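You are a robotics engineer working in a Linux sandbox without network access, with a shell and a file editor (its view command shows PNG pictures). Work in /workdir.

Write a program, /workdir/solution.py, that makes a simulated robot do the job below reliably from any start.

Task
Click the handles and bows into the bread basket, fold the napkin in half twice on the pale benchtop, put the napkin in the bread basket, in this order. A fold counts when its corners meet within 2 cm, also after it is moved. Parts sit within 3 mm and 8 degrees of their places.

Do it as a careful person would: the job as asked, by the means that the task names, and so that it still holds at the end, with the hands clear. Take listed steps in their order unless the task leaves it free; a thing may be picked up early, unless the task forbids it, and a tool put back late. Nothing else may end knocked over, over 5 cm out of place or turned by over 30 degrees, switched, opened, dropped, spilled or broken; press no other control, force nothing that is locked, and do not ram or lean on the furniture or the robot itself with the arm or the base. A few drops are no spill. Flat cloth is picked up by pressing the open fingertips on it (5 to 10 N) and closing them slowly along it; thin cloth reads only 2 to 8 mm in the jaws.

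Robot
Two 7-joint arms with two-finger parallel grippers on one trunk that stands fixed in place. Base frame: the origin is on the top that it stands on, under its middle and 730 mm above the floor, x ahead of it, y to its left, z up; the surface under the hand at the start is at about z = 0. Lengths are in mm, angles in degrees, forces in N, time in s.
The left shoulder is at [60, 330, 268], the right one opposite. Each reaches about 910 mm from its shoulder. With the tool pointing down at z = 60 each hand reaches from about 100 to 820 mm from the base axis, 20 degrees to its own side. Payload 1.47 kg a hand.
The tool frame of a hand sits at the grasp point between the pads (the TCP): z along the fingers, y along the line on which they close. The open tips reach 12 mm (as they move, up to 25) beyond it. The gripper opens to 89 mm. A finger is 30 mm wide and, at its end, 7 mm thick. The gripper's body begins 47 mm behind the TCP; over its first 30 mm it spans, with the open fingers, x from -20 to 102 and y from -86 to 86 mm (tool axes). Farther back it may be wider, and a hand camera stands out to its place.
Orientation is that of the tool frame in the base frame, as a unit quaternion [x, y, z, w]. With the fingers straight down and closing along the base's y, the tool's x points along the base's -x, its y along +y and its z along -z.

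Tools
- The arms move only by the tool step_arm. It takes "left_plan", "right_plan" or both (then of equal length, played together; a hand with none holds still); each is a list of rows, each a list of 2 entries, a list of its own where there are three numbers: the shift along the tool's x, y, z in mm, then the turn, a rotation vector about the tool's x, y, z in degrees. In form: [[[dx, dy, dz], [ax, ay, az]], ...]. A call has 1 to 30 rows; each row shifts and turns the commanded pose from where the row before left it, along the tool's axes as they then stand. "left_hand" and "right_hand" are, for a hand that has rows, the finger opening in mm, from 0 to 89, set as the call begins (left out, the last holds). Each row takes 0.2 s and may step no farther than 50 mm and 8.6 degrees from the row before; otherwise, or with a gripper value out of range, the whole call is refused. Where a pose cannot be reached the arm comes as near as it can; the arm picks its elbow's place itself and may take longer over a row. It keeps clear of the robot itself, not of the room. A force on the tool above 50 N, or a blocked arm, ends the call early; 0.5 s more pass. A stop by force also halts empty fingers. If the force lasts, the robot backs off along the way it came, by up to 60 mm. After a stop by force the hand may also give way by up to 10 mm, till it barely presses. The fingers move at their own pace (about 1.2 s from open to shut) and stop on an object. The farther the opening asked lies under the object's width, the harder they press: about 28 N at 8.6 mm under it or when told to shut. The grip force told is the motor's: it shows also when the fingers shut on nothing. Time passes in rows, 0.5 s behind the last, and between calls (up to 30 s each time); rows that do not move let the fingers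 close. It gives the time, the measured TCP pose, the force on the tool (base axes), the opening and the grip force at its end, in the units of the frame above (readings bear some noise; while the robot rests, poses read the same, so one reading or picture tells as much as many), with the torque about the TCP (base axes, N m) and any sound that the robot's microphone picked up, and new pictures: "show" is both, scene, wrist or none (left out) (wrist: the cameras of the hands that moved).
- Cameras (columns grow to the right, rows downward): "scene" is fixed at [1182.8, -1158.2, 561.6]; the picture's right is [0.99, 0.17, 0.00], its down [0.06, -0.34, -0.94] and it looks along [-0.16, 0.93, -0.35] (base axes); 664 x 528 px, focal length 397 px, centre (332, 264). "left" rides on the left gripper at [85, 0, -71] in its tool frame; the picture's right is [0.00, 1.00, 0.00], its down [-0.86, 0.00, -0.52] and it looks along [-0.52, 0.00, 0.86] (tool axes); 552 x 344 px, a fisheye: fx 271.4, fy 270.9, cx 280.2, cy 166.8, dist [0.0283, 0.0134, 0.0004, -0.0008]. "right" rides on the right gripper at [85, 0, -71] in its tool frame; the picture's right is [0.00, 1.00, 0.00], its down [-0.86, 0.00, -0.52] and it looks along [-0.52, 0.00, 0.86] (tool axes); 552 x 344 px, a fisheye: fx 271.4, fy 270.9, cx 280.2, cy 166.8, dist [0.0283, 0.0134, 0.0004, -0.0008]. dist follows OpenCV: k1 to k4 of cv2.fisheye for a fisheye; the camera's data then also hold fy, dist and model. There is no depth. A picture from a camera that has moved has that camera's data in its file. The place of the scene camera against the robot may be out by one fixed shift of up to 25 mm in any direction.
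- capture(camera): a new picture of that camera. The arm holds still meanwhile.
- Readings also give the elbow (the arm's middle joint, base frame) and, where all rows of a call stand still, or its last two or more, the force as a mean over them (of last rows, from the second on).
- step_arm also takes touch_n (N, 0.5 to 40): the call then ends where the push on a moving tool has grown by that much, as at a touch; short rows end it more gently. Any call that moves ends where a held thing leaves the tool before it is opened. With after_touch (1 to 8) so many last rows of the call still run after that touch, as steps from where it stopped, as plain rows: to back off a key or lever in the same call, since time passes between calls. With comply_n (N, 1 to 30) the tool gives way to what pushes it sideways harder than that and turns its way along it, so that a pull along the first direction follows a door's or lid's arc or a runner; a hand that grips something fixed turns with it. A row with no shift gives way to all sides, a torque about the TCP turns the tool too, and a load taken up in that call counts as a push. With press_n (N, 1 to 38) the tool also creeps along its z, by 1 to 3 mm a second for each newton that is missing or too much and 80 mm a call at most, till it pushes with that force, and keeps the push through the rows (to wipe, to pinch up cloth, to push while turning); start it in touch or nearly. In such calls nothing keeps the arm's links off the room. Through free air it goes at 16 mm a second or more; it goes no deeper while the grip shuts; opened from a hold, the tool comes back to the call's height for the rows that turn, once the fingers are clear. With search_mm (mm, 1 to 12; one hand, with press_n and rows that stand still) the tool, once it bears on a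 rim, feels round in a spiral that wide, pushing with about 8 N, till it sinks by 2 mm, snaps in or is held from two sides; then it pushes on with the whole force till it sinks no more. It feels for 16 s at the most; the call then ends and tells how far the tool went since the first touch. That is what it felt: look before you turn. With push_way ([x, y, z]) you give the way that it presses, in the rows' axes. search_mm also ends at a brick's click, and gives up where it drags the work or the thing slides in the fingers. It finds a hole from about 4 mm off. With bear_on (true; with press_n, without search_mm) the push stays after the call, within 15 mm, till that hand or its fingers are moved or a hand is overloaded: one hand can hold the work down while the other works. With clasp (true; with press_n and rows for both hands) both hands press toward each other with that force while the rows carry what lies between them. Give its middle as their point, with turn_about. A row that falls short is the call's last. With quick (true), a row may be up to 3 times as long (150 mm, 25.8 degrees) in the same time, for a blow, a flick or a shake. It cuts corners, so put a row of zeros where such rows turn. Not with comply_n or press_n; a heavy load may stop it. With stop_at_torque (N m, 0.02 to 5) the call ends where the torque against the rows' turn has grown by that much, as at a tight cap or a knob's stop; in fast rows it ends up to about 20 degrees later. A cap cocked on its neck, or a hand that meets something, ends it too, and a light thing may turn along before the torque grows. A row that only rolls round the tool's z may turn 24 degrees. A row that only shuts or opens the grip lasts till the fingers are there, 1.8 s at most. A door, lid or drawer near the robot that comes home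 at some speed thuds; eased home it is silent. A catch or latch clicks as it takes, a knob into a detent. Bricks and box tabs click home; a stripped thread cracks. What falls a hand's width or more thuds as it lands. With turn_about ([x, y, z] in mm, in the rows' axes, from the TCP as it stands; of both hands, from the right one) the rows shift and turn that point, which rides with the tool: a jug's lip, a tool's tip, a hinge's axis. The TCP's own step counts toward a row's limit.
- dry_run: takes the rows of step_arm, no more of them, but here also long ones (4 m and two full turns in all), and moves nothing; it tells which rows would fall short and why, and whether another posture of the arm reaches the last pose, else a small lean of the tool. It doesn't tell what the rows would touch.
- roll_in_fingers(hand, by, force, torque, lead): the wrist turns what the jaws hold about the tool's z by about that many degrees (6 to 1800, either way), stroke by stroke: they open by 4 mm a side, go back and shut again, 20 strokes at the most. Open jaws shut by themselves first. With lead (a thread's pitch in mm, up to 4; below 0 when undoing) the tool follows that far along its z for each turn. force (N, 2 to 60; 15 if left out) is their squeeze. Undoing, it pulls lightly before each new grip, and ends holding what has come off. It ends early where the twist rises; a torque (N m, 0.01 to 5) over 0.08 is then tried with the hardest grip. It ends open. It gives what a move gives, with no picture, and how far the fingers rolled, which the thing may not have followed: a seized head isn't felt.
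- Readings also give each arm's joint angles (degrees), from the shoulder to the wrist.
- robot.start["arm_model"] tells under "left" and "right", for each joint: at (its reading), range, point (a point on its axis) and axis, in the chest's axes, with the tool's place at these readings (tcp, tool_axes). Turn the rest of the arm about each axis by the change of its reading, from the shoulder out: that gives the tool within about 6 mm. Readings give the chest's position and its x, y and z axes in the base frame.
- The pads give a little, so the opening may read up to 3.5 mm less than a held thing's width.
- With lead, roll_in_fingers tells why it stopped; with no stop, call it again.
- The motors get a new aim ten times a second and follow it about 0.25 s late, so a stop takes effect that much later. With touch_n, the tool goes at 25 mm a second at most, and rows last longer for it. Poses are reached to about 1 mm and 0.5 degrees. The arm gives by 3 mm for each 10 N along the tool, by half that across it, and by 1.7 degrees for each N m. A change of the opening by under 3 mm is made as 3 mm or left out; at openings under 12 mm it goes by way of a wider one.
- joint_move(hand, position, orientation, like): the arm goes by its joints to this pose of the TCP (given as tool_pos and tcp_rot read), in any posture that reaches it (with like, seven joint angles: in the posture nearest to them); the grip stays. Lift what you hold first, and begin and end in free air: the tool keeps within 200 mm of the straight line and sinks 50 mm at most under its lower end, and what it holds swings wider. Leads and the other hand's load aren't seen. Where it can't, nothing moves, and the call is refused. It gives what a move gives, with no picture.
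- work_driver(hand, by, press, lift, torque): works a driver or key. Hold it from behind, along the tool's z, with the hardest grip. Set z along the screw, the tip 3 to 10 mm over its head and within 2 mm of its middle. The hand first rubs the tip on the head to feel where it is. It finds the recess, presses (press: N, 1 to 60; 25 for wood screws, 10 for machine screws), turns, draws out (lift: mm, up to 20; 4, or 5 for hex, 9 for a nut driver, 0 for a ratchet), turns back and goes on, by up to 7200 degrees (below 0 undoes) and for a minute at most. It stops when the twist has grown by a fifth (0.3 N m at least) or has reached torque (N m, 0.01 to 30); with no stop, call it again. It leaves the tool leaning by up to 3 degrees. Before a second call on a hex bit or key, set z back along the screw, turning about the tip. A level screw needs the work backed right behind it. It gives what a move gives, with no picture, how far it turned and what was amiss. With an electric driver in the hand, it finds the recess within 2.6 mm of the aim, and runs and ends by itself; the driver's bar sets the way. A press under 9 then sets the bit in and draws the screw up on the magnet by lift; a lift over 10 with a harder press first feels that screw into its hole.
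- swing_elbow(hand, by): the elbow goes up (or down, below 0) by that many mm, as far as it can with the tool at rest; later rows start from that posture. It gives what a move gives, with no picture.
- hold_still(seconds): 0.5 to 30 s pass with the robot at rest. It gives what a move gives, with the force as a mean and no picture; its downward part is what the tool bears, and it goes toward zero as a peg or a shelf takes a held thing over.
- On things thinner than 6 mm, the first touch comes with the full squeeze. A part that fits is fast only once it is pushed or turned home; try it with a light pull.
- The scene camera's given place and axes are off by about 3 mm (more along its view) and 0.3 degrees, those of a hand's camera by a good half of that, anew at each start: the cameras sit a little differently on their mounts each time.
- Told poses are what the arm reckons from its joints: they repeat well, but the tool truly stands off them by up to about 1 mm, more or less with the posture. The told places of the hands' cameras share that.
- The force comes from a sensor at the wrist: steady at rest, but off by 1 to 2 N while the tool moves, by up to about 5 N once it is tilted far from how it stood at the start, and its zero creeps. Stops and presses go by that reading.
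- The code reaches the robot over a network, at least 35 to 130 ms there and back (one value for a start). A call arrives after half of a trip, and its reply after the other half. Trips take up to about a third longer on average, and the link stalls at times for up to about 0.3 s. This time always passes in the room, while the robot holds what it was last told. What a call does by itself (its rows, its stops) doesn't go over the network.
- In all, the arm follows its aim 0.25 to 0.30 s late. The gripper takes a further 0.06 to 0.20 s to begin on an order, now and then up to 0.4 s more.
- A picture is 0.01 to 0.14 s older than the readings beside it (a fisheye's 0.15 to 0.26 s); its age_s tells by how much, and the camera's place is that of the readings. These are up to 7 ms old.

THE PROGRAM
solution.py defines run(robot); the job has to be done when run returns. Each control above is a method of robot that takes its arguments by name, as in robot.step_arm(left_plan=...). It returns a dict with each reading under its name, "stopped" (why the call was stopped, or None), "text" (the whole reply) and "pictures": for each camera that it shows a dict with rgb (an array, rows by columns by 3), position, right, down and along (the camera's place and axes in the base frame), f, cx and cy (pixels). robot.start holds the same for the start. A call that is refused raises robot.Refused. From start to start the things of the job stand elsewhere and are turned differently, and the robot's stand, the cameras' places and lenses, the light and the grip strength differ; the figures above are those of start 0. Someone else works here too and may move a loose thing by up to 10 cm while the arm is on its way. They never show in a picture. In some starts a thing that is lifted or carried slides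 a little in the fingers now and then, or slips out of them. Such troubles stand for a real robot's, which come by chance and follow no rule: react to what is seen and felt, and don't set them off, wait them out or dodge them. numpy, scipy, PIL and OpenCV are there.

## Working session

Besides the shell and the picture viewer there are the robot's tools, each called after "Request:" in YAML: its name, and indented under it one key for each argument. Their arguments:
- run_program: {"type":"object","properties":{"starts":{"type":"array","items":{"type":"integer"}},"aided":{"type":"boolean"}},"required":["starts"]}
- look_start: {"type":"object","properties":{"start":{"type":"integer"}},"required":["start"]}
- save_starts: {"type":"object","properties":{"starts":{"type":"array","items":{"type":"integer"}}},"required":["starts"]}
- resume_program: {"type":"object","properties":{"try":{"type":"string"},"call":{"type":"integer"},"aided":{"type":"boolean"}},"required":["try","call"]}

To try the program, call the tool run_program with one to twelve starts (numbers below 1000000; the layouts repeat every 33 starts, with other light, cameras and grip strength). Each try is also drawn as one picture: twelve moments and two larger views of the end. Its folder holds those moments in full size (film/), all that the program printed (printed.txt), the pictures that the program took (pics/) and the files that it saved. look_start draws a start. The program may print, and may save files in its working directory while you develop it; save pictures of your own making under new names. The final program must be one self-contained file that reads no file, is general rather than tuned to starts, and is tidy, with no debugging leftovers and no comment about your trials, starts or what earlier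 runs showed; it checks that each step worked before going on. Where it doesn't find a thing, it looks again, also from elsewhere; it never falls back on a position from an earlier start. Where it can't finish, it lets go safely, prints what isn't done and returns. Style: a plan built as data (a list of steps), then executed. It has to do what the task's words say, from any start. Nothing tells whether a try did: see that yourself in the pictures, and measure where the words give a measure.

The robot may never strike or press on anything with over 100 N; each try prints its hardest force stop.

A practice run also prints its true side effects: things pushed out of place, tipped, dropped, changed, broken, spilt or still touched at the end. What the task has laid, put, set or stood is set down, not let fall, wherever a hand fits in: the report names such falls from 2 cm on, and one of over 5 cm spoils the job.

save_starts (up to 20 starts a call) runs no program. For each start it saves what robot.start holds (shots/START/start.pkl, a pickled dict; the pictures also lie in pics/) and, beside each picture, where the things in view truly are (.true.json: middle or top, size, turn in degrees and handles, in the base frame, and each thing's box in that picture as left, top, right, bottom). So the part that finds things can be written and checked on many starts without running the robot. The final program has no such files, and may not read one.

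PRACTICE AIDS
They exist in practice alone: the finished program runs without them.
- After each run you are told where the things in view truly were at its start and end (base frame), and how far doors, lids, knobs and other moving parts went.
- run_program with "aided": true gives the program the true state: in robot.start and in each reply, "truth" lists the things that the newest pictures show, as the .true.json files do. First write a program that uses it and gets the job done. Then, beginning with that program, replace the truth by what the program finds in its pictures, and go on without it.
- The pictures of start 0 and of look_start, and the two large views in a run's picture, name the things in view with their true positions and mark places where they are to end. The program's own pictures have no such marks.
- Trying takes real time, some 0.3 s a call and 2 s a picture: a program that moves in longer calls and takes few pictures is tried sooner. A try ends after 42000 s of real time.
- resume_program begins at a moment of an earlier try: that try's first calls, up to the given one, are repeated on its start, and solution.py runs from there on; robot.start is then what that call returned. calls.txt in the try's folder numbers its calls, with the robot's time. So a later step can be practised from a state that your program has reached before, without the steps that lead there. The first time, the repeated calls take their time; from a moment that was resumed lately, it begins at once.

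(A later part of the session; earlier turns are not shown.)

```bash
cd /workdir; cat > tab.py <<'E'
import json,pickle,glob
for s in range(33):
    d=pickle.load(open(f'shots/{s}/start.pkl','rb'))
    seen={}
    for c in ['scene','right','left']:
        for t in json.load(open(f'shots/{s}/pics/000_{c}.true.json'))['things']:
            k=(t['name'],tuple(t.get('centre',t.get('top'))))
            seen[k]=t
    print('==',s,'L',d['left_tool_pos'],'R',d['right_tool_pos'],'chest',d['chest position'],d['chest axes'][0],'scene',d['pictures']['scene']['position'], d['pictures']['scene']['f'],d['pictures']['left']['f'],d['pictures']['right']['f'])
    for k,t in sorted(seen.items()):
        if t['name']=='napkin': print('   napkin',t['centre'],'top',t['top_z'],'open',t['lies_open'],t['own_corners'])
        elif 'top' in t and t['name']=='bread basket': pass
        else: print('  ',t['name'],k[1],t['size'],t['yaw'],t.get('tilt'))
E
python3 tab.py
```

```text
== 0 L [462.4, 18.5, 353.2] R [440.8, -398.7, 324.4] chest [-0.0, 0.1, 267.8] [1.0, 0.0004, 0.0] scene [ 1182.8 -1158.2   561.6] 397.2 271.4 271.4
   bread basket (187.0, 103.0, 23.0) [250.0, 250.0, 46.0] 135.0 0
   handle board (661.0, -311.0, 11.0) [260.0, 120.0, 22.0] 127.0 0
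   napkin [361.0, -149.0, 13.0] top 44.0 open 0.29 [[512.0, -134.0, 2.0], [431.0, -145.0, 1.0], [192.0, -148.0, 1.0], [344.0, -217.0, 1.0]]
   pale benchtop (276.0, -247.0, 0.0) [1230.0, 800.0] 135.0 None
   rope handle (697.0, -359.0, 44.0) [14.0, 94.0, 65.0] 127.0 0
   rope handle (727.0, -399.0, 44.0) [14.0, 94.0, 65.0] 127.0 0
   twine bow (540.0, -291.0, 14.0) [47.0, 21.0, 27.0] -55.0 180
   twine bow (600.0, -175.0, 10.0) [47.0, 21.0, 27.0] -1.0 52
   twine bow (633.0, -356.0, 19.0) [47.0, 21.0, 27.0] -54.0 90
   wound flower pot (283.0, -657.0, 38.0) [108.0, 105.0, 75.0] 135.0 0
== 1 L [461.4, 40.4, 251.8] R [460.6, -423.8, 326.8] chest [-0.0, 0.0, 268.1] [1.0, 0.0004, 0.0] scene [1474.3 -994.7  996. ] 383.4 271.4 271.4
   bread basket (187.0, 103.0, 23.0) [250.0, 250.0, 46.0] 135.0 0
   handle board (665.0, -308.0, 11.0) [260.0, 120.0, 22.0] 119.0 0
   napkin [316.0, -242.0, 14.0] top 44.0 open 0.25 [[454.0, -189.0, 1.0], [399.0, -233.0, 1.0], [161.0, -260.0, 2.0], [320.0, -299.0, 1.0]]
   pale benchtop (276.0, -247.0, 0.0) [1230.0, 800.0] 135.0 None
   rope handle (695.0, -361.0, 44.0) [14.0, 94.0, 65.0] 119.0 0
   rope handle (719.0, -404.0, 44.0) [14.0, 94.0, 65.0] 119.0 0
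   twine bow (545.0, -286.0, 14.0) [47.0, 21.0, 27.0] 119.0 180
   twine bow (639.0, -184.0, 19.0) [47.0, 21.0, 27.0] -156.0 90
   twine bow (703.0, -241.0, 11.0) [47.0, 21.0, 27.0] 103.0 91
   wound flower pot (283.0, -657.0, 38.0) [108.0, 105.0, 75.0] 135.0 0
== 2 L [462.1, -19.1, 323.9] R [358.8, -293.1, 327.9] chest [-0.0, -0.0, 268.1] [1.0, 0.0, 0.0] scene [ 904.9 -791.3 1391.8] 398.9 271.4 271.4
   bread basket (187.0, 103.0, 23.0) [250.0, 250.0, 46.0] 135.0 0
   handle board (666.0, -284.0, 11.0) [260.0, 120.0, 22.0] 126.0 0
   napkin [341.0, -247.0, 12.0] top 45.0 open 0.3 [[486.0, -210.0, 1.0], [415.0, -236.0, 1.0], [180.0, -270.0, 1.0], [381.0, -323.0, 1.0]]
   pale benchtop (276.0, -247.0, 0.0) [1230.0, 800.0] 135.0 None
   rope handle (701.0, -332.0, 44.0) [14.0, 94.0, 65.0] 126.0 0
   rope handle (731.0, -373.0, 44.0) [14.0, 94.0, 65.0] 126.0 0
   twine bow (543.0, -222.0, 19.0) [47.0, 21.0, 27.0] 71.0 90
   twine bow (607.0, -160.0, 11.0) [47.0, 21.0, 27.0] -169.0 91
   twine bow (664.0, -223.0, 25.0) [47.0, 21.0, 27.0] 126.0 0
== 3 L [523.8, -33.9, 248.5] R [457.0, -463.1, 316.3] chest [-0.2, 0.1, 267.9] [1.0, 0.0004, 0.0] scene [ 381.8 -491.5 1549.9] 437.8 271.4 271.4
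   bread basket (187.0, 103.0, 23.0) [250.0, 250.0, 46.0] 135.0 0
   handle board (673.0, -304.0, 11.0) [260.0, 120.0, 22.0] 132.0 0
   lantern foot (389.0, -764.0, 83.0) [130.0, 130.0, 165.0] 135.0 0
   napkin [309.0, -266.0, 14.0] top 48.0 open 0.28 [[435.0, -184.0, 1.0], [382.0, -238.0, 1.0], [155.0, -331.0, 12.0], [348.0, -304.0, 1.0]]
   pale benchtop (276.0, -247.0, 0.0) [1230.0, 800.0] 135.0 None
   rope handle (713.0, -349.0, 44.0) [14.0, 94.0, 65.0] 132.0 0
   rope handle (746.0, -386.0, 44.0) [14.0, 94.0, 65.0] 132.0 0
   twine bow (545.0, -271.0, 10.0) [47.0, 21.0, 27.0] 148.0 52
   twine bow (592.0, -182.0, 14.0) [47.0, 21.0, 27.0] -145.0 180
   twine bow (643.0, -358.0, 19.0) [47.0, 21.0, 27.0] 178.0 90
   wound flower pot (283.0, -657.0, 38.0) [108.0, 105.0, 75.0] 135.0 0
== 4 L [386.9, -62.1, 302.5] R [334.9, -431.2, 358.0] chest [0.0, -0.0, 268.1] [1.0, -0.0002, 0.0] scene [1123.4 1012.  1479.1] 404.5 271.4 271.4
   bread basket (355.0, 190.0, 23.0) [250.0, 250.0, 46.0] 90.0 0
   handle board (408.0, -457.0, 11.0) [260.0, 120.0, 22.0] 91.0 0
   napkin [241.0, -151.0, 15.0] top 53.0 open 0.24 [[370.0, -219.0, 1.0], [311.0, -204.0, 1.0], [131.0, -47.0, 1.0], [212.0, -187.0, 7.0]]
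   pale benchtop (170.0, -120.0, 0.0) [1230.0, 800.0] 90.0 None
   rope handle (409.0, -517.0, 44.0) [14.0, 94.0, 65.0] 91.0 0
   rope handle (410.0, -567.0, 44.0) [14.0, 94.0, 65.0] 91.0 0
   twine bow (339.0, -362.0, 17.0) [47.0, 21.0, 27.0] -45.0 103
   twine bow (445.0, -322.0, 19.0) [47.0, 21.0, 27.0] -47.0 90
   twine bow (473.0, -417.0, 19.0) [47.0, 21.0, 27.0] -103.0 90
== 5 L [461.9, -29.5, 309.8] R [423.8, -480.6, 314.6] chest [-0.0, -0.0, 268.1] [1.0, 0.0004, 0.0] scene [ 1412.1 -1128.8   722.1] 364.2 271.4 271.4
   bread basket (187.0, 103.0, 23.0) [250.0, 250.0, 46.0] 135.0 0
   handle board (663.0, -269.0, 11.0) [260.0, 120.0, 22.0] 148.0 0
   lantern foot (389.0, -764.0, 83.0) [130.0, 130.0, 165.0] 135.0 0
   napkin [322.0, -216.0, 16.0] top 49.0 open 0.27 [[452.0, -192.0, 1.0], [385.0, -209.0, 1.0], [161.0, -236.0, 2.0], [360.0, -260.0, 1.0]]
   pale benchtop (276.0, -247.0, 0.0) [1230.0, 800.0] 135.0 None
   rope handle (714.0, -301.0, 44.0) [14.0, 94.0, 65.0] 148.0 0
   rope handle (756.0, -327.0, 44.0) [14.0, 94.0, 65.0] 148.0 0
   twine bow (537.0, -285.0, 14.0) [47.0, 21.0, 27.0] -66.0 180
   twine bow (640.0, -296.0, 25.0) [47.0, 21.0, 27.0] 148.0 0
   twine bow (671.0, -198.0, 12.0) [47.0, 21.0, 27.0] 129.0 96
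   wound flower pot (283.0, -657.0, 38.0) [108.0, 105.0, 75.0] 135.0 0
== 6 L [462.6, 9.4, 346.2] R [466.6, -465.7, 258.2] chest [-0.1, 0.0, 268.0] [1.0, 0.0004, 0.0] scene [ 1353.2 -1123.6   681.9] 377.8 271.4 271.4
   bread basket (187.0, 103.0, 23.0) [250.0, 250.0, 46.0] 135.0 0
   handle board (637.0, -294.0, 11.0) [260.0, 120.0, 22.0] 131.0 0
   lantern foot (389.0, -764.0, 83.0) [130.0, 130.0, 165.0] 135.0 0
   napkin [385.0, -210.0, 15.0] top 60.0 open 0.26 [[514.0, -141.0, 1.0], [465.0, -172.0, 1.0], [237.0, -257.0, 3.0], [411.0, -240.0, 1.0]]
   pale benchtop (276.0, -247.0, 0.0) [1230.0, 800.0] 135.0 None
   rope handle (676.0, -339.0, 44.0) [14.0, 94.0, 65.0] 131.0 0
   rope handle (709.0, -377.0, 44.0) [14.0, 94.0, 65.0] 131.0 0
   twine bow (536.0, -182.0, 9.0) [47.0, 21.0, 27.0] -7.0 54
   twine bow (619.0, -345.0, 19.0) [47.0, 21.0, 27.0] 45.0 90
   twine bow (638.0, -199.0, 19.0) [47.0, 21.0, 27.0] -40.0 90
   wound flower pot (283.0, -657.0, 38.0) [108.0, 105.0, 75.0] 135.0 0
== 7 L [390.0, 36.7, 305.6] R [422.6, -450.2, 349.1] chest [-0.0, 0.0, 268.3] [1.0, 0.0004, 0.0] scene [ 500.7 -521.2 1456. ] 441.7 271.4 271.4
   bread basket (187.0, 103.0, 23.0) [250.0, 250.0, 46.0] 135.0 0
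   handle board (647.0, -301.0, 11.0) [260.0, 120.0, 22.0] 132.0 0
   napkin [346.0, -124.0, 12.0] top 41.0 open 0.26 [[492.0, -112.0, 3.0], [425.0, -129.0, 1.0], [180.0, -153.0, 1.0], [352.0, -189.0, 1.0]]
   pale benchtop (276.0, -247.0, 0.0) [1230.0, 800.0] 135.0 None
   rope handle (687.0, -345.0, 44.0) [14.0, 94.0, 65.0] 132.0 0
   rope handle (721.0, -382.0, 44.0) [14.0, 94.0, 65.0] 132.0 0
   twine bow (604.0, -179.0, 19.0) [47.0, 21.0, 27.0] 117.0 90
   twine bow (609.0, -350.0, 19.0) [47.0, 21.0, 27.0] 145.0 90
   twine bow (693.0, -240.0, 10.0) [47.0, 21.0, 27.0] -51.0 53
   wound flower pot (283.0, -657.0, 38.0) [108.0, 105.0, 75.0] 135.0 0
== 8 L [462.1, 22.0, 265.3] R [463.9, -407.8, 323.0] chest [0.0, 0.1, 268.1] [1.0, 0.0004, 0.0] scene [1466.7 -861.9 1135.5] 379.3 271.4 271.4
   bread basket (187.0, 103.0, 23.0) [250.0, 250.0, 46.0] 135.0 0
   handle board (664.0, -296.0, 11.0) [260.0, 120.0, 22.0] 140.0 0
   napkin [349.0, -193.0, 14.0] top 44.0 open 0.27 [[493.0, -159.0, 1.0], [425.0, -184.0, 1.0], [190.0, -201.0, 1.0], [372.0, -229.0, 3.0]]
   pale benchtop (276.0, -247.0, 0.0) [1230.0, 800.0] 135.0 None
   rope handle (710.0, -334.0, 44.0) [14.0, 94.0, 65.0] 140.0 0
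   rope handle (749.0, -366.0, 44.0) [14.0, 94.0, 65.0] 140.0 0
   twine bow (562.0, -320.0, 14.0) [47.0, 21.0, 27.0] -53.0 180
   twine bow (638.0, -320.0, 25.0) [47.0, 21.0, 27.0] 140.0 0
   twine bow (644.0, -172.0, 14.0) [47.0, 21.0, 27.0] 126.0 180
   wound flower pot (283.0, -657.0, 38.0) [108.0, 105.0, 75.0] 135.0 0
== 9 L [390.1, 36.5, 327.1] R [438.9, -377.1, 267.5] chest [0.1, 0.1, 267.9] [1.0, 0.0004, 0.0] scene [ 1128.8 -1124.7   722.5] 405.8 271.4 271.4
   bread basket (187.0, 103.0, 23.0) [250.0, 250.0, 46.0] 135.0 0
   handle board (680.0, -298.0, 11.0) [260.0, 120.0, 22.0] 133.0 0
   napkin [324.0, -122.0, 14.0] top 39.0 open 0.31 [[468.0, -103.0, 2.0], [411.0, -124.0, 1.0], [164.0, -89.0, 2.0], [318.0, -154.0, 1.0]]
   pale benchtop (276.0, -247.0, 0.0) [1230.0, 800.0] 135.0 None
   rope handle (721.0, -341.0, 44.0) [14.0, 94.0, 65.0] 133.0 0
   rope handle (755.0, -378.0, 44.0) [14.0, 94.0, 65.0] 133.0 0
   twine bow (598.0, -181.0, 10.0) [47.0, 21.0, 27.0] 100.0 50
   twine bow (605.0, -322.0, 11.0) [47.0, 21.0, 27.0] 133.0 91
   twine bow (732.0, -292.0, 19.0) [47.0, 21.0, 27.0] -109.0 90
   wound flower pot (283.0, -657.0, 38.0) [108.0, 105.0, 75.0] 135.0 0
== 10 L [462.7, -1.2, 297.4] R [397.8, -366.1, 249.4] chest [0.0, 0.1, 267.9] [1.0, 0.0004, 0.0] scene [2210.4  428.  1343.7] 336.3 271.4 271.4
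   bread basket (187.0, 103.0, 23.0) [250.0, 250.0, 46.0] 135.0 0
   handle board (647.0, -279.0, 11.0) [260.0, 120.0, 22.0] 126.0 0
   napkin [362.0, -197.0, 12.0] top 40.0 open 0.27 [[487.0, -123.0, 1.0], [428.0, -176.0, 1.0], [213.0, -252.0, 1.0], [396.0, -248.0, 1.0]]
   pale benchtop (276.0, -247.0, 0.0) [1230.0, 800.0] 135.0 None
   rope handle (682.0, -328.0, 44.0) [14.0, 94.0, 65.0] 126.0 0
   rope handle (712.0, -369.0, 44.0) [14.0, 94.0, 65.0] 126.0 0
   twine bow (528.0, -258.0, 14.0) [47.0, 21.0, 27.0] -60.0 180
   twine bow (568.0, -307.0, 14.0) [47.0, 21.0, 27.0] -87.0 180
   twine bow (677.0, -271.0, 24.0) [47.0, 21.0, 27.0] 39.0 1
   wound flower pot (283.0, -657.0, 38.0) [108.0, 105.0, 75.0] 135.0 0
== 11 L [462.7, -9.8, 312.4] R [470.4, -466.2, 294.0] chest [0.0, -0.1, 267.9] [1.0, 0.0004, 0.0] scene [ 1246.9 -1179.6  1423.8] 476.8 271.4 271.4
   bread basket (187.0, 103.0, 23.0) [250.0, 250.0, 46.0] 135.0 0
   handle board (684.0, -321.0, 11.0) [260.0, 120.0, 22.0] 145.0 0
   lantern foot (389.0, -764.0, 83.0) [130.0, 130.0, 165.0] 135.0 0
   napkin [345.0, -228.0, 14.0] top 45.0 open 0.28 [[478.0, -173.0, 1.0], [418.0, -208.0, 1.0], [189.0, -284.0, 3.0], [382.0, -284.0, 1.0]]
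   pale benchtop (276.0, -247.0, 0.0) [1230.0, 800.0] 135.0 None
   rope handle (733.0, -355.0, 44.0) [14.0, 94.0, 65.0] 145.0 0
   rope handle (775.0, -384.0, 44.0) [14.0, 94.0, 65.0] 145.0 0
   twine bow (596.0, -235.0, 19.0) [47.0, 21.0, 27.0] -104.0 90
   twine bow (621.0, -376.0, 14.0) [47.0, 21.0, 27.0] -65.0 180
   twine bow (721.0, -244.0, 14.0) [47.0, 21.0, 27.0] 145.0 180
   wound flower pot (283.0, -657.0, 38.0) [108.0, 105.0, 75.0] 135.0 0
== 12 L [462.4, -22.0, 330.7] R [458.5, -468.6, 343.2] chest [0.1, -0.0, 268.0] [1.0, 0.0004, 0.0] scene [ 1354.1 -1008.6  1029.6] 383.4 271.4 271.4
   bread basket (187.0, 103.0, 23.0) [250.0, 250.0, 46.0] 135.0 0
   handle board (654.0, -296.0, 11.0) [260.0, 120.0, 22.0] 143.0 0
   lantern foot (389.0, -764.0, 83.0) [130.0, 130.0, 165.0] 135.0 0
   napkin [322.0, -235.0, 14.0] top 45.0 open 0.26 [[458.0, -164.0, 1.0], [385.0, -204.0, 1.0], [169.0, -284.0, 4.0], [351.0, -281.0, 1.0]]
   pale benchtop (276.0, -247.0, 0.0) [1230.0, 800.0] 135.0 None
   rope handle (702.0, -332.0, 44.0) [14.0, 94.0, 65.0] 143.0 0
   rope handle (742.0, -362.0, 44.0) [14.0, 94.0, 65.0] 143.0 0
   twine bow (537.0, -198.0, 14.0) [47.0, 21.0, 27.0] -126.0 180
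   twine bow (631.0, -353.0, 19.0) [47.0, 21.0, 27.0] -171.0 90
   twine bow (704.0, -246.0, 11.0) [47.0, 21.0, 27.0] 141.0 91
   wound flower pot (283.0, -657.0, 38.0) [108.0, 105.0, 75.0] 135.0 0
== 13 L [390.1, 36.7, 309.1] R [377.7, -341.4, 355.1] chest [0.1, -0.1, 268.1] [1.0, 0.0004, 0.0] scene [  903.4 -1167.6   810.8] 419.8 271.4 271.4
   bread basket (187.0, 103.0, 23.0) [250.0, 250.0, 46.0] 135.0 0
   napkin [331.0, -230.0, 14.0] top 40.0 open 0.26 [[470.0, -168.0, 1.0], [417.0, -215.0, 1.0], [173.0, -256.0, 1.0], [355.0, -283.0, 1.0]]
   pale benchtop (276.0, -247.0, 0.0) [1230.0, 800.0] 135.0 None
   rope handle (714.0, -302.0, 44.0) [14.0, 94.0, 65.0] 160.0 0
   rope handle (762.0, -318.0, 44.0) [14.0, 94.0, 65.0] 160.0 0
   twine bow (538.0, -259.0, 20.0) [47.0, 21.0, 27.0] -121.0 99
   twine bow (622.0, -232.0, 25.0) [47.0, 21.0, 27.0] 160.0 0
   twine bow (643.0, -343.0, 18.0) [47.0, 21.0, 27.0] 46.0 99
== 14 L [386.2, -62.6, 313.7] R [67.8, -730.5, 340.5] chest [0.1, 0.2, 268.1] [1.0, -0.0002, 0.0] scene [ 1886.7 -1419.5  1118. ] 361.8 271.4 271.4
   bread basket (255.0, 90.0, 23.0) [250.0, 250.0, 46.0] 90.0 0
   handle board (319.0, -558.0, 11.0) [260.0, 120.0, 22.0] 103.0 0
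   lantern foot (-215.0, -665.0, 83.0) [130.0, 130.0, 165.0] 90.0 0
   napkin [72.0, -180.0, 13.0] top 42.0 open 0.3 [[213.0, -233.0, 9.0], [148.0, -230.0, 1.0], [-28.0, -67.0, 1.0], [51.0, -247.0, 1.0]]
   pale benchtop (70.0, -220.0, 0.0) [1230.0, 800.0] 90.0 None
   rope handle (332.0, -616.0, 44.0) [14.0, 94.0, 65.0] 103.0 0
   rope handle (344.0, -665.0, 44.0) [14.0, 94.0, 65.0] 103.0 0
   twine bow (238.0, -565.0, 14.0) [47.0, 21.0, 27.0] -91.0 180
   twine bow (249.0, -427.0, 10.0) [47.0, 21.0, 27.0] -38.0 50
   twine bow (326.0, -433.0, 19.0) [47.0, 21.0, 27.0] 169.0 90
== 15 L [462.9, -6.1, 300.1] R [388.9, -351.6, 324.2] chest [0.1, 0.0, 268.0] [1.0, 0.0004, 0.0] scene [ 1447.8 -1151.6   446.1] 367.9 271.4 271.4
   bread basket (187.0, 103.0, 23.0) [250.0, 250.0, 46.0] 135.0 0
   handle board (692.0, -304.0, 11.0) [260.0, 120.0, 22.0] 131.0 0
   napkin [367.0, -197.0, 13.0] top 47.0 open 0.26 [[485.0, -113.0, 1.0], [444.0, -157.0, 5.0], [226.0, -233.0, 1.0], [402.0, -260.0, 1.0]]
   pale benchtop (276.0, -247.0, 0.0) [1230.0, 800.0] 135.0 None
   rope handle (731.0, -349.0, 44.0) [14.0, 94.0, 65.0] 131.0 0
   rope handle (764.0, -387.0, 44.0) [14.0, 94.0, 65.0] 131.0 0
   twine bow (593.0, -285.0, 19.0) [47.0, 21.0, 27.0] 130.0 90
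   twine bow (611.0, -329.0, 9.0) [47.0, 21.0, 27.0] 104.0 55
   twine bow (626.0, -167.0, 14.0) [47.0, 21.0, 27.0] -155.0 180
   wound flower pot (283.0, -657.0, 38.0) [108.0, 105.0, 75.0] 135.0 0
== 16 L [462.6, 15.3, 302.4] R [466.7, -411.8, 253.5] chest [0.3, 0.1, 268.0] [1.0, 0.0004, 0.0] scene [ 633.5 2031.9 1488. ] 511.0 271.4 271.4
   bread basket (187.0, 103.0, 23.0) [250.0, 250.0, 46.0] 135.0 0
   handle board (661.0, -300.0, 11.0) [260.0, 120.0, 22.0] 135.0 0
   lantern foot (389.0, -764.0, 83.0) [130.0, 130.0, 165.0] 135.0 0
   napkin [311.0, -237.0, 14.0] top 43.0 open 0.24 [[438.0, -169.0, 1.0], [353.0, -196.0, 1.0], [157.0, -266.0, 2.0], [326.0, -285.0, 8.0]]
   pale benchtop (276.0, -247.0, 0.0) [1230.0, 800.0] 135.0 None
   rope handle (704.0, -343.0, 44.0) [14.0, 94.0, 65.0] 135.0 0
   rope handle (739.0, -378.0, 44.0) [14.0, 94.0, 65.0] 135.0 0
   twine bow (511.0, -252.0, 11.0) [47.0, 21.0, 27.0] 64.0 90
   twine bow (630.0, -166.0, 14.0) [47.0, 21.0, 27.0] 135.0 180
   twine bow (709.0, -235.0, 14.0) [47.0, 21.0, 27.0] 120.0 180
   wound flower pot (283.0, -657.0, 38.0) [108.0, 105.0, 75.0] 135.0 0
== 17 L [445.9, 472.6, 249.9] R [390.4, 32.1, 298.4] chest [-0.1, 0.0, 268.0] [1.0, -0.0002, 0.0] scene [1532.9 -808.1 1503.3] 381.9 271.4 271.4
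   bread basket (305.0, 540.0, 23.0) [250.0, 250.0, 46.0] 90.0 0
   handle board (382.0, -92.0, 11.0) [260.0, 120.0, 22.0] 99.0 0
   napkin [253.0, 190.0, 14.0] top 44.0 open 0.31 [[396.0, 155.0, 1.0], [322.0, 159.0, 1.0], [102.0, 259.0, 1.0], [259.0, 126.0, 1.0]]
   pale benchtop (120.0, 230.0, 0.0) [1230.0, 800.0] 90.0 None
   rope handle (392.0, -151.0, 44.0) [14.0, 94.0, 65.0] 99.0 0
   rope handle (399.0, -200.0, 44.0) [14.0, 94.0, 65.0] 99.0 0
   twine bow (305.0, 10.0, 19.0) [47.0, 21.0, 27.0] 176.0 90
   twine bow (409.0, -37.0, 25.0) [47.0, 21.0, 27.0] 99.0 0
   twine bow (418.0, 35.0, 19.0) [47.0, 21.0, 27.0] 180.0 90
== 18 L [454.7, -84.2, 277.8] R [361.6, -558.3, 358.3] chest [0.0, 0.0, 268.0] [1.0, -0.0002, 0.0] scene [ 2291.  -1275.3  1490.1] 458.4 271.4 271.4
   bread basket (305.0, 140.0, 23.0) [250.0, 250.0, 46.0] 90.0 0
   handle board (333.0, -497.0, 11.0) [260.0, 120.0, 22.0] 88.0 0
   napkin [131.0, -168.0, 16.0] top 46.0 open 0.26 [[252.0, -235.0, 1.0], [198.0, -221.0, 1.0], [-18.0, -93.0, 1.0], [117.0, -208.0, 9.0]]
   pale benchtop (120.0, -170.0, 0.0) [1230.0, 800.0] 90.0 None
   rope handle (329.0, -607.0, 44.0) [14.0, 94.0, 65.0] 88.0 0
   rope handle (331.0, -557.0, 44.0) [14.0, 94.0, 65.0] 88.0 0
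   twine bow (310.0, -363.0, 19.0) [47.0, 21.0, 27.0] 42.0 90
   twine bow (326.0, -526.0, 19.0) [47.0, 21.0, 27.0] 7.0 90
   twine bow (378.0, -370.0, 19.0) [47.0, 21.0, 27.0] 17.0 90
== 19 L [342.2, 311.8, 337.2] R [462.7, -15.2, 317.3] chest [-0.1, 0.0, 268.1] [1.0, 0.0, 0.0] scene [ 2144.3 -1194.2  1294.2] 518.5 271.4 271.4
   bread basket (305.0, 540.0, 23.0) [250.0, 250.0, 46.0] 90.0 0
   handle board (345.0, -72.0, 11.0) [260.0, 120.0, 22.0] 78.0 0
   napkin [229.0, 179.0, 15.0] top 52.0 open 0.27 [[383.0, 175.0, 1.0], [290.0, 179.0, 1.0], [80.0, 221.0, 1.0], [237.0, 121.0, 1.0]]
   pale benchtop (120.0, 230.0, 0.0) [1230.0, 800.0] 90.0 None
   rope handle (322.0, -180.0, 44.0) [14.0, 94.0, 65.0] 78.0 0
   rope handle (333.0, -131.0, 44.0) [14.0, 94.0, 65.0] 78.0 0
   twine bow (301.0, 18.0, 14.0) [47.0, 21.0, 27.0] -92.0 105
   twine bow (361.0, -110.0, 19.0) [47.0, 21.0, 27.0] 147.0 90
   twine bow (421.0, -29.0, 16.0) [47.0, 21.0, 27.0] 45.0 98
== 20 L [462.8, 6.7, 274.0] R [207.0, -702.1, 274.1] chest [-0.2, -0.1, 268.1] [1.0, -0.0002, 0.0] scene [1098.6 1111.5 1281.6] 423.6 271.4 271.4
   bread basket (305.0, 240.0, 23.0) [250.0, 250.0, 46.0] 90.0 0
   handle board (378.0, -389.0, 11.0) [260.0, 120.0, 22.0] 86.0 0
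   napkin [241.0, -78.0, 14.0] top 50.0 open 0.29 [[370.0, -173.0, 1.0], [303.0, -131.0, 1.0], [110.0, 34.0, 1.0], [184.0, -138.0, 1.0]]
   pale benchtop (120.0, -70.0, 0.0) [1230.0, 800.0] 90.0 None
   rope handle (370.0, -499.0, 44.0) [14.0, 94.0, 65.0] 86.0 0
   rope handle (374.0, -449.0, 44.0) [14.0, 94.0, 65.0] 86.0 0
   twine bow (346.0, -246.0, 10.0) [47.0, 21.0, 27.0] -64.0 49
   twine bow (415.0, -258.0, 16.0) [47.0, 21.0, 27.0] -160.0 98
   twine bow (417.0, -341.0, 25.0) [47.0, 21.0, 27.0] 86.0 0
== 21 L [490.9, 30.8, 326.1] R [351.7, -381.6, 351.5] chest [-0.0, -0.1, 268.1] [1.0, 0.0004, 0.0] scene [1211.5 -648.5 1478.6] 389.2 271.4 271.4
   bread basket (187.0, 103.0, 23.0) [250.0, 250.0, 46.0] 135.0 0
   napkin [323.0, -200.0, 12.0] top 39.0 open 0.28 [[467.0, -168.0, 1.0], [403.0, -208.0, 2.0], [153.0, -213.0, 2.0], [344.0, -256.0, 1.0]]
   pale benchtop (276.0, -247.0, 0.0) [1230.0, 800.0] 135.0 None
   rope handle (694.0, -377.0, 44.0) [14.0, 94.0, 65.0] 123.0 0
   rope handle (721.0, -419.0, 44.0) [14.0, 94.0, 65.0] 123.0 0
   twine bow (579.0, -267.0, 25.0) [47.0, 21.0, 27.0] 123.0 0
   twine bow (641.0, -202.0, 19.0) [47.0, 21.0, 27.0] -123.0 90
   twine bow (679.0, -242.0, 14.0) [47.0, 21.0, 27.0] 102.0 90
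   wound flower pot (283.0, -657.0, 38.0) [108.0, 105.0, 75.0] 135.0 0
== 22 L [470.9, 434.9, 248.9] R [463.0, 0.4, 357.0] chest [-0.0, -0.1, 268.0] [1.0, -0.0002, 0.0] scene [  38.  1561.   621.8] 458.3 271.4 271.4
   bread basket (305.0, 540.0, 23.0) [250.0, 250.0, 46.0] 90.0 0
   handle board (401.0, -94.0, 11.0) [260.0, 120.0, 22.0] 89.0 0
   napkin [207.0, 179.0, 14.0] top 53.0 open 0.27 [[345.0, 140.0, 1.0], [268.0, 157.0, 1.0], [43.0, 229.0, 1.0], [200.0, 104.0, 1.0]]
   pale benchtop (120.0, 230.0, 0.0) [1230.0, 800.0] 90.0 None
   rope handle (398.0, -204.0, 44.0) [14.0, 94.0, 65.0] 89.0 0
   rope handle (399.0, -154.0, 44.0) [14.0, 94.0, 65.0] 89.0 0
   twine bow (323.0, -45.0, 9.0) [47.0, 21.0, 27.0] 67.0 56
   twine bow (347.0, -106.0, 19.0) [47.0, 21.0, 27.0] 20.0 90
   twine bow (470.0, 35.0, 11.0) [47.0, 21.0, 27.0] 95.0 91
== 23 L [492.5, -19.8, 325.4] R [388.4, -449.6, 304.2] chest [0.1, 0.2, 268.2] [1.0, 0.0004, 0.0] scene [  983.  -1038.3  1012.7] 397.4 271.4 271.4
   handle board (648.0, -313.0, 11.0) [260.0, 120.0, 22.0] 108.0 0
   lantern foot (389.0, -764.0, 83.0) [130.0, 130.0, 165.0] 135.0 0
   napkin [355.0, -200.0, 14.0] top 41.0 open 0.27 [[485.0, -141.0, 1.0], [439.0, -181.0, 1.0], [195.0, -230.0, 1.0], [393.0, -236.0, 1.0]]
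   pale benchtop (276.0, -247.0, 0.0) [1230.0, 800.0] 135.0 None
   rope handle (666.0, -370.0, 44.0) [14.0, 94.0, 65.0] 108.0 0
   rope handle (681.0, -418.0, 44.0) [14.0, 94.0, 65.0] 108.0 0
   twine bow (540.0, -223.0, 14.0) [47.0, 21.0, 27.0] -81.0 180
   twine bow (644.0, -182.0, 19.0) [47.0, 21.0, 27.0] 1.0 90
   twine bow (699.0, -315.0, 19.0) [47.0, 21.0, 27.0] 93.0 90
   wound flower pot (283.0, -657.0, 38.0) [108.0, 105.0, 75.0] 135.0 0
== 24 L [461.8, -27.8, 270.4] R [432.1, -454.6, 340.2] chest [0.2, -0.1, 268.0] [1.0, 0.0004, 0.0] scene [1253.7 -885.  1192.2] 373.2 271.4 271.4
   bread basket (187.0, 103.0, 23.0) [250.0, 250.0, 46.0] 135.0 0
   handle board (664.0, -322.0, 11.0) [260.0, 120.0, 22.0] 122.0 0
   lantern foot (389.0, -764.0, 83.0) [130.0, 130.0, 165.0] 135.0 0
   napkin [355.0, -205.0, 13.0] top 41.0 open 0.27 [[503.0, -174.0, 1.0], [437.0, -210.0, 1.0], [188.0, -217.0, 1.0], [372.0, -258.0, 1.0]]
   pale benchtop (276.0, -247.0, 0.0) [1230.0, 800.0] 135.0 None
   rope handle (695.0, -373.0, 44.0) [14.0, 94.0, 65.0] 122.0 0
   rope handle (722.0, -415.0, 44.0) [14.0, 94.0, 65.0] 122.0 0
   twine bow (590.0, -356.0, 9.0) [47.0, 21.0, 27.0] 170.0 54
   twine bow (629.0, -183.0, 19.0) [47.0, 21.0, 27.0] 57.0 90
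   twine bow (678.0, -250.0, 25.0) [47.0, 21.0, 27.0] 63.0 1
   wound flower pot (283.0, -657.0, 38.0) [108.0, 105.0, 75.0] 135.0 0
== 25 L [461.0, -44.2, 228.2] R [428.4, -387.6, 283.5] chest [0.1, -0.1, 267.8] [1.0, 0.0004, 0.0] scene [ 1197.  -1074.4  1005. ] 372.9 271.4 271.4
   bread basket (187.0, 103.0, 23.0) [250.0, 250.0, 46.0] 135.0 0
   handle board (667.0, -307.0, 11.0) [260.0, 120.0, 22.0] 137.0 0
   napkin [332.0, -256.0, 13.0] top 49.0 open 0.26 [[452.0, -167.0, 1.0], [410.0, -218.0, 1.0], [202.0, -368.0, 1.0], [375.0, -308.0, 1.0]]
   pale benchtop (276.0, -247.0, 0.0) [1230.0, 800.0] 135.0 None
   rope handle (711.0, -348.0, 44.0) [14.0, 94.0, 65.0] 137.0 0
   rope handle (747.0, -383.0, 44.0) [14.0, 94.0, 65.0] 137.0 0
   twine bow (559.0, -311.0, 9.0) [47.0, 21.0, 27.0] 157.0 55
   twine bow (566.0, -220.0, 19.0) [47.0, 21.0, 27.0] 14.0 90
   twine bow (656.0, -205.0, 19.0) [47.0, 21.0, 27.0] -46.0 90
   wound flower pot (283.0, -657.0, 38.0) [108.0, 105.0, 75.0] 135.0 0
== 26 L [388.3, 50.4, 300.4] R [373.9, -362.8, 301.5] chest [-0.1, -0.1, 267.9] [1.0, 0.0004, 0.0] scene [ 807.1 -859.3 1267.4] 396.3 271.4 271.4
   bread basket (187.0, 103.0, 23.0) [250.0, 250.0, 46.0] 135.0 0
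   handle board (667.0, -299.0, 11.0) [260.0, 120.0, 22.0] 137.0 0
   napkin [284.0, -130.0, 11.0] top 42.0 open 0.27 [[433.0, -96.0, 1.0], [372.0, -124.0, 1.0], [117.0, -152.0, 1.0], [305.0, -188.0, 1.0]]
   pale benchtop (276.0, -247.0, 0.0) [1230.0, 800.0] 135.0 None
   rope handle (711.0, -339.0, 44.0) [14.0, 94.0, 65.0] 137.0 0
   rope handle (748.0, -373.0, 44.0) [14.0, 94.0, 65.0] 137.0 0
   twine bow (551.0, -219.0, 16.0) [47.0, 21.0, 27.0] 137.0 90
   twine bow (622.0, -150.0, 14.0) [47.0, 21.0, 27.0] -175.0 180
   twine bow (694.0, -302.0, 19.0) [47.0, 21.0, 27.0] 51.0 90
   wound flower pot (283.0, -657.0, 38.0) [108.0, 105.0, 75.0] 135.0 0
== 27 L [462.1, -20.6, 284.2] R [412.2, -400.9, 255.5] chest [-0.0, -0.0, 268.1] [1.0, 0.0004, 0.0] scene [ 1213.6 -1321.2  1185.3] 475.9 271.4 271.4
   bread basket (187.0, 103.0, 23.0) [250.0, 250.0, 46.0] 135.0 0
   handle board (666.0, -320.0, 11.0) [260.0, 120.0, 22.0] 126.0 0
   lantern foot (389.0, -764.0, 83.0) [130.0, 130.0, 165.0] 135.0 0
   napkin [329.0, -184.0, 12.0] top 41.0 open 0.29 [[473.0, -160.0, 1.0], [416.0, -185.0, 1.0], [160.0, -193.0, 2.0], [349.0, -244.0, 1.0]]
   pale benchtop (276.0, -247.0, 0.0) [1230.0, 800.0] 135.0 None
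   rope handle (701.0, -369.0, 44.0) [14.0, 94.0, 65.0] 126.0 0
   rope handle (730.0, -409.0, 44.0) [14.0, 94.0, 65.0] 126.0 0
   twine bow (581.0, -264.0, 25.0) [47.0, 21.0, 27.0] 126.0 0
   twine bow (634.0, -337.0, 25.0) [47.0, 21.0, 27.0] 126.0 0
   twine bow (715.0, -253.0, 9.0) [47.0, 21.0, 27.0] -23.0 56
   wound flower pot (283.0, -657.0, 38.0) [108.0, 105.0, 75.0] 135.0 0
== 28 L [389.3, 40.1, 290.9] R [413.8, -403.9, 325.3] chest [-0.0, -0.0, 268.1] [1.0, 0.0004, 0.0] scene [1568.1 -982.7  843.7] 355.6 271.4 271.4
   bread basket (187.0, 103.0, 23.0) [250.0, 250.0, 46.0] 135.0 0
   handle board (637.0, -301.0, 11.0) [260.0, 120.0, 22.0] 125.0 0
   napkin [379.0, -190.0, 14.0] top 58.0 open 0.31 [[505.0, -130.0, 1.0], [442.0, -160.0, 1.0], [217.0, -229.0, 1.0], [424.0, -241.0, 1.0]]
   pale benchtop (276.0, -247.0, 0.0) [1230.0, 800.0] 135.0 None
   rope handle (672.0, -350.0, 44.0) [14.0, 94.0, 65.0] 125.0 0
   rope handle (700.0, -391.0, 44.0) [14.0, 94.0, 65.0] 125.0 0
   twine bow (530.0, -245.0, 19.0) [47.0, 21.0, 27.0] -146.0 90
   twine bow (617.0, -162.0, 19.0) [47.0, 21.0, 27.0] -37.0 90
   twine bow (697.0, -258.0, 10.0) [47.0, 21.0, 27.0] -66.0 52
   wound flower pot (283.0, -657.0, 38.0) [108.0, 105.0, 75.0] 135.0 0
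== 29 L [442.8, 460.3, 273.5] R [527.7, 7.2, 285.5] chest [0.0, 0.1, 268.0] [1.0, -0.0002, 0.0] scene [2274.5 -740.3  995.6] 383.5 271.4 271.4
   bread basket (305.0, 540.0, 23.0) [250.0, 250.0, 46.0] 90.0 0
   handle board (374.0, -97.0, 11.0) [260.0, 120.0, 22.0] 98.0 0
   napkin [214.0, 181.0, 13.0] top 42.0 open 0.27 [[355.0, 143.0, 1.0], [286.0, 149.0, 1.0], [73.0, 243.0, 1.0], [213.0, 117.0, 1.0]]
   pale benchtop (120.0, 230.0, 0.0) [1230.0, 800.0] 90.0 None
   rope handle (382.0, -157.0, 44.0) [14.0, 94.0, 65.0] 98.0 0
   rope handle (388.0, -206.0, 44.0) [14.0, 94.0, 65.0] 98.0 0
   twine bow (312.0, 20.0, 19.0) [47.0, 21.0, 27.0] 38.0 90
   twine bow (376.0, 47.0, 14.0) [47.0, 21.0, 27.0] -58.0 76
   twine bow (440.0, -34.0, 11.0) [47.0, 21.0, 27.0] -92.0 90
== 30 L [386.9, -62.5, 298.9] R [68.2, -730.2, 330.5] chest [0.0, 0.0, 267.9] [1.0, -0.0002, 0.0] scene [2170.5  327.  1355.4] 391.5 271.4 271.4
   bread basket (255.0, 90.0, 23.0) [250.0, 250.0, 46.0] 90.0 0
   handle board (321.0, -555.0, 11.0) [260.0, 120.0, 22.0] 88.0 0
   lantern foot (-215.0, -665.0, 83.0) [130.0, 130.0, 165.0] 90.0 0
   napkin [89.0, -167.0, 14.0] top 47.0 open 0.26 [[224.0, -218.0, 1.0], [154.0, -207.0, 1.0], [-45.0, -77.0, 1.0], [87.0, -229.0, 1.0]]
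   pale benchtop (70.0, -220.0, 0.0) [1230.0, 800.0] 90.0 None
   rope handle (317.0, -665.0, 44.0) [14.0, 94.0, 65.0] 88.0 0
   rope handle (319.0, -615.0, 44.0) [14.0, 94.0, 65.0] 88.0 0
   twine bow (256.0, -505.0, 19.0) [47.0, 21.0, 27.0] 71.0 90
   twine bow (363.0, -435.0, 19.0) [47.0, 21.0, 27.0] -168.0 90
   twine bow (415.0, -560.0, 14.0) [47.0, 21.0, 27.0] 88.0 180
== 31 L [390.3, -31.7, 282.4] R [473.1, -427.8, 254.8] chest [-0.1, 0.1, 267.9] [1.0, 0.0004, 0.0] scene [1991.8 1080.  1401.5] 314.3 271.4 271.4
   bread basket (187.0, 103.0, 23.0) [250.0, 250.0, 46.0] 135.0 0
   handle board (657.0, -301.0, 11.0) [260.0, 120.0, 22.0] 140.0 0
   lantern foot (389.0, -764.0, 83.0) [130.0, 130.0, 165.0] 135.0 0
   napkin [300.0, -224.0, 15.0] top 45.0 open 0.27 [[430.0, -185.0, 1.0], [376.0, -225.0, 1.0], [148.0, -234.0, 1.0], [331.0, -275.0, 1.0]]
   pale benchtop (276.0, -247.0, 0.0) [1230.0, 800.0] 135.0 None
   rope handle (703.0, -339.0, 44.0) [14.0, 94.0, 65.0] 140.0 0
   rope handle (742.0, -371.0, 44.0) [14.0, 94.0, 65.0] 140.0 0
   twine bow (561.0, -267.0, 25.0) [47.0, 21.0, 27.0] 140.0 0
   twine bow (615.0, -168.0, 14.0) [47.0, 21.0, 27.0] 133.0 180
   twine bow (685.0, -302.0, 19.0) [47.0, 21.0, 27.0] 12.0 90
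   wound flower pot (283.0, -657.0, 38.0) [108.0, 105.0, 75.0] 135.0 0
== 32 L [492.6, -2.0, 273.4] R [409.0, -493.5, 313.9] chest [-0.1, -0.1, 268.1] [1.0, 0.0, 0.0] scene [2003.  -686.8 1505.6] 295.1 271.4 271.4
   bread basket (305.0, 240.0, 23.0) [250.0, 250.0, 46.0] 90.0 0
   handle board (382.0, -378.0, 11.0) [260.0, 120.0, 22.0] 89.0 0
   napkin [227.0, -102.0, 14.0] top 44.0 open 0.26 [[347.0, -187.0, 1.0], [278.0, -160.0, 1.0], [104.0, 8.0, 1.0], [201.0, -141.0, 8.0]]
   pale benchtop (120.0, -70.0, 0.0) [1230.0, 800.0] 90.0 None
   rope handle (381.0, -488.0, 44.0) [14.0, 94.0, 65.0] 89.0 0
   rope handle (382.0, -438.0, 44.0) [14.0, 94.0, 65.0] 89.0 0
   twine bow (311.0, -315.0, 11.0) [47.0, 21.0, 27.0] 90.0 91
   twine bow (416.0, -409.0, 19.0) [47.0, 21.0, 27.0] 165.0 90
   twine bow (416.0, -243.0, 17.0) [47.0, 21.0, 27.0] -113.0 97
```

```bash
cd /workdir; cat > mont.py <<'E'
import sys,cv2,numpy as np
def mont(files,out,cols=3,scale=1.0,labels=None):
    ims=[cv2.imread(f) if isinstance(f,str) else f for f in files]
    ims=[cv2.resize(i,None,fx=scale,fy=scale,interpolation=cv2.INTER_CUBIC if scale>1 else cv2.INTER_AREA) if scale!=1 else i.copy() for i in ims]
    h=max(i.shape[0] for i in ims); w=max(i.shape[1] for i in ims)
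    rows=(len(ims)+cols-1)//cols
    M=np.zeros((rows*h,cols*w,3),np.uint8)
    for k,i in enumerate(ims):
        if i.ndim==2: i=cv2.cvtColor(i,cv2.COLOR_GRAY2BGR)
        l=labels[k] if labels else (files[k][-28:] if isinstance(files[k],str) else str(k))
        cv2.putText(i,l,(4,14),0,0.45,(0,255,255),1)
        M[k//cols*h:k//cols*h+i.shape[0],k%cols*w:k%cols*w+i.shape[1]]=i
    cv2.imwrite(out,M)
if __name__=='__main__':
    mont(sys.argv[4:],sys.argv[1],int(sys.argv[2]),float(sys.argv[3]))
E
mkdir -p v; python3 mont.py v/a.png 3 0.9 shots/{3,7,4,14,17,22}/pics/000_scene.png
```

```text
(no output)
```

View /workdir/v/a.png

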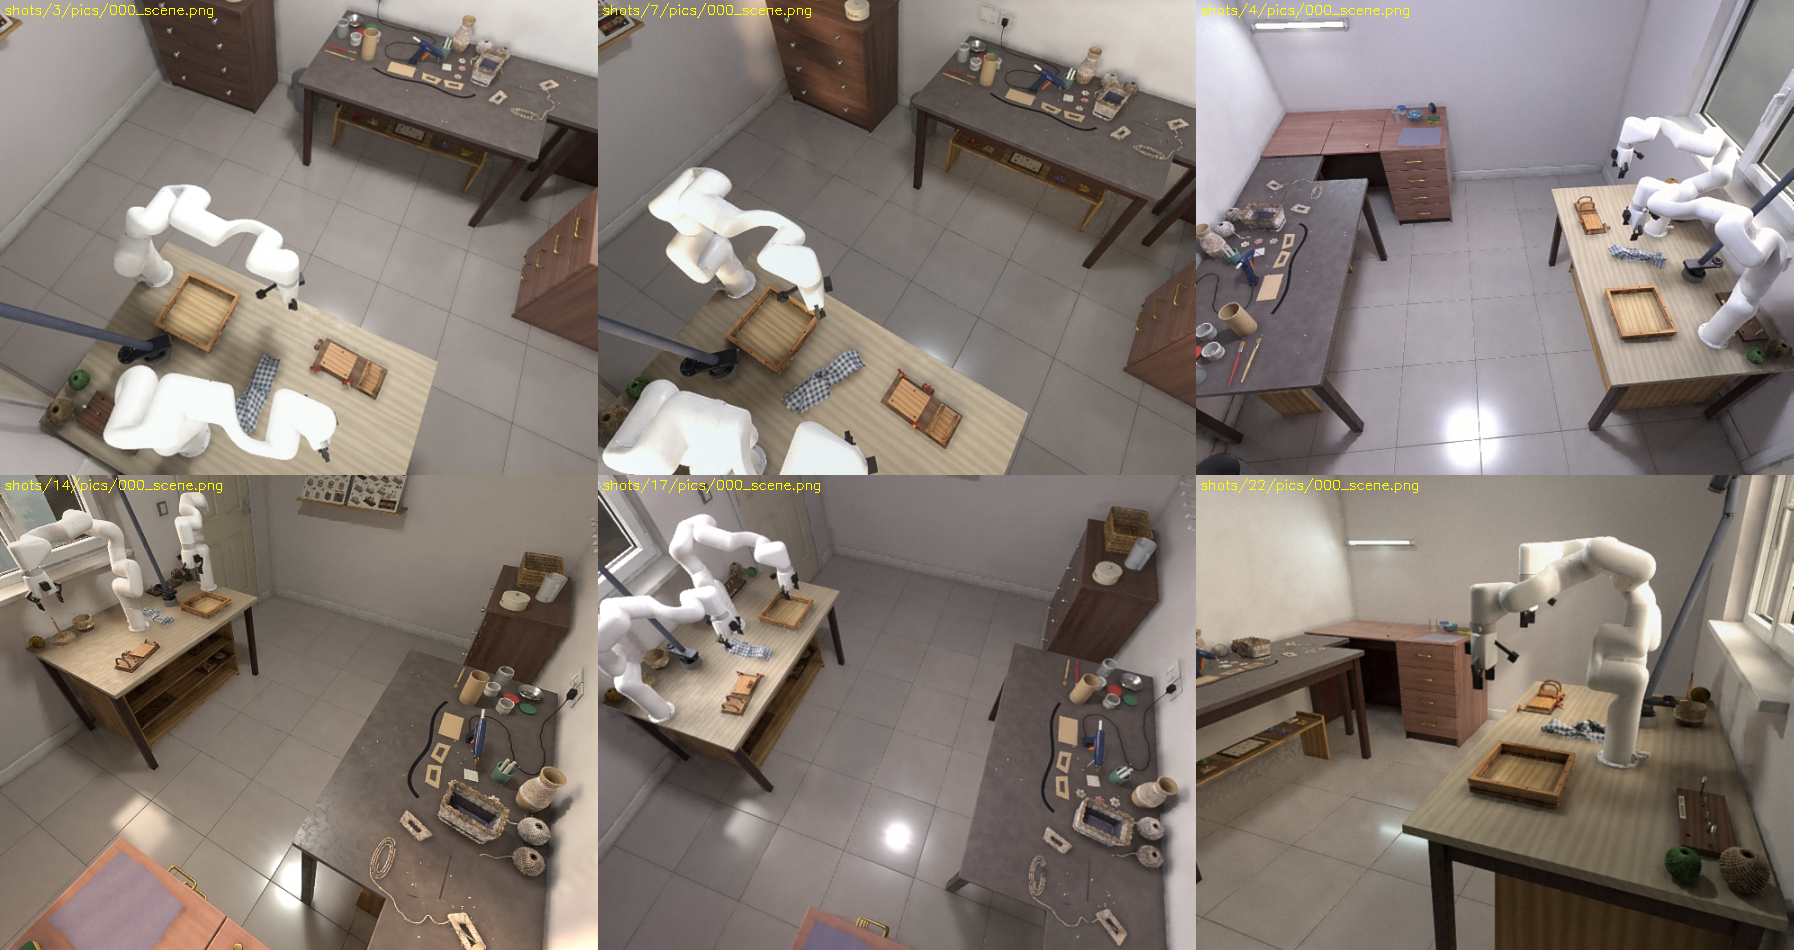

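```bash
cd /workdir; cat > solution.py <<'E'
import numpy as np, pickle
from scipy.spatial.transform import Rotation as Rot
def down(yaw, lean=0):
    # yaw: direction in which the camera looks
    R = Rot.from_euler('z', yaw, degrees=True) * Rot.from_quat([0,1,0,0]) * Rot.from_euler('y', lean, degrees=True)
    return R
class B:
    def __init__(s, robot):
        s.r=robot; s.last=robot.start
    def pose(s,h):
        return np.array(s.last[h+'_tool_pos']), Rot.from_quat(s.last[h+'_tcp_rot'])
    def go(s,h,p,R,**kw):
        p0,R0=s.pose(h)
        p=np.array(p,float)
        rv=(R0.inv()*R).as_rotvec()
        n=max(1,int(np.ceil(max(np.linalg.norm(p-p0)/35,np.degrees(np.linalg.norm(rv))/8))))
        rows=[]
        Rc=R0
        for i in range(n):
            rows.append([list(Rc.inv().apply((p-p0)/n)),list(np.degrees(rv)/n)])
            Rc=Rc*Rot.from_rotvec(rv/n)
        s.last=s.r.step_arm(**{h+'_plan':rows},**kw)
        print(h,p,'->',s.last[h+'_tool_pos'],s.last['stopped'],s.last[h+'_joint angles'])
        return s.last
    def look(s,h,target,yaw,dist,elev=90):
        # camera looks at target from dist, with the given elevation
        R=down(yaw, 0)
        R=Rot.from_euler('z', yaw, degrees=True)*Rot.from_euler('y',elev-58.85,degrees=True)*Rot.from_quat([0,1,0,0])
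        along=R.apply([-0.517,0,0.856])
        c=np.array(target)-along*dist
        s.go(h,c-R.apply([85,0,-71]),R)
        r=s.r.capture(camera=h)
        return r
def run(robot):
    b=B(robot)
    print(robot.start['truth'])
    r=b.look('right',[640,-280,20],-10,260,80)
    print(r.keys()); print(r['text'])
    for t in [[600,-175,10],[540,-291,14],[633,-356,19]]:
        b.look('right',t,0,170,70)
    b.look('right',[697,-359,44],-53,200,50)
    b.look('right',[660,-310,22],37,230,55)
    b.go('right',[450,-400,300],down(0))
    b.look('left',[187,103,40],-45,330,85)
    b.look('left',[187+80,103-80,40],-45,180,70)
    b.look('left',[187+80,103+80,40],-45,180,70)
    b.look('left',[187-80,103-80,40],-45,180,80)
    b.look('left',[350,-150,0],-45,350,80)
E
```

```text
(no output)
```

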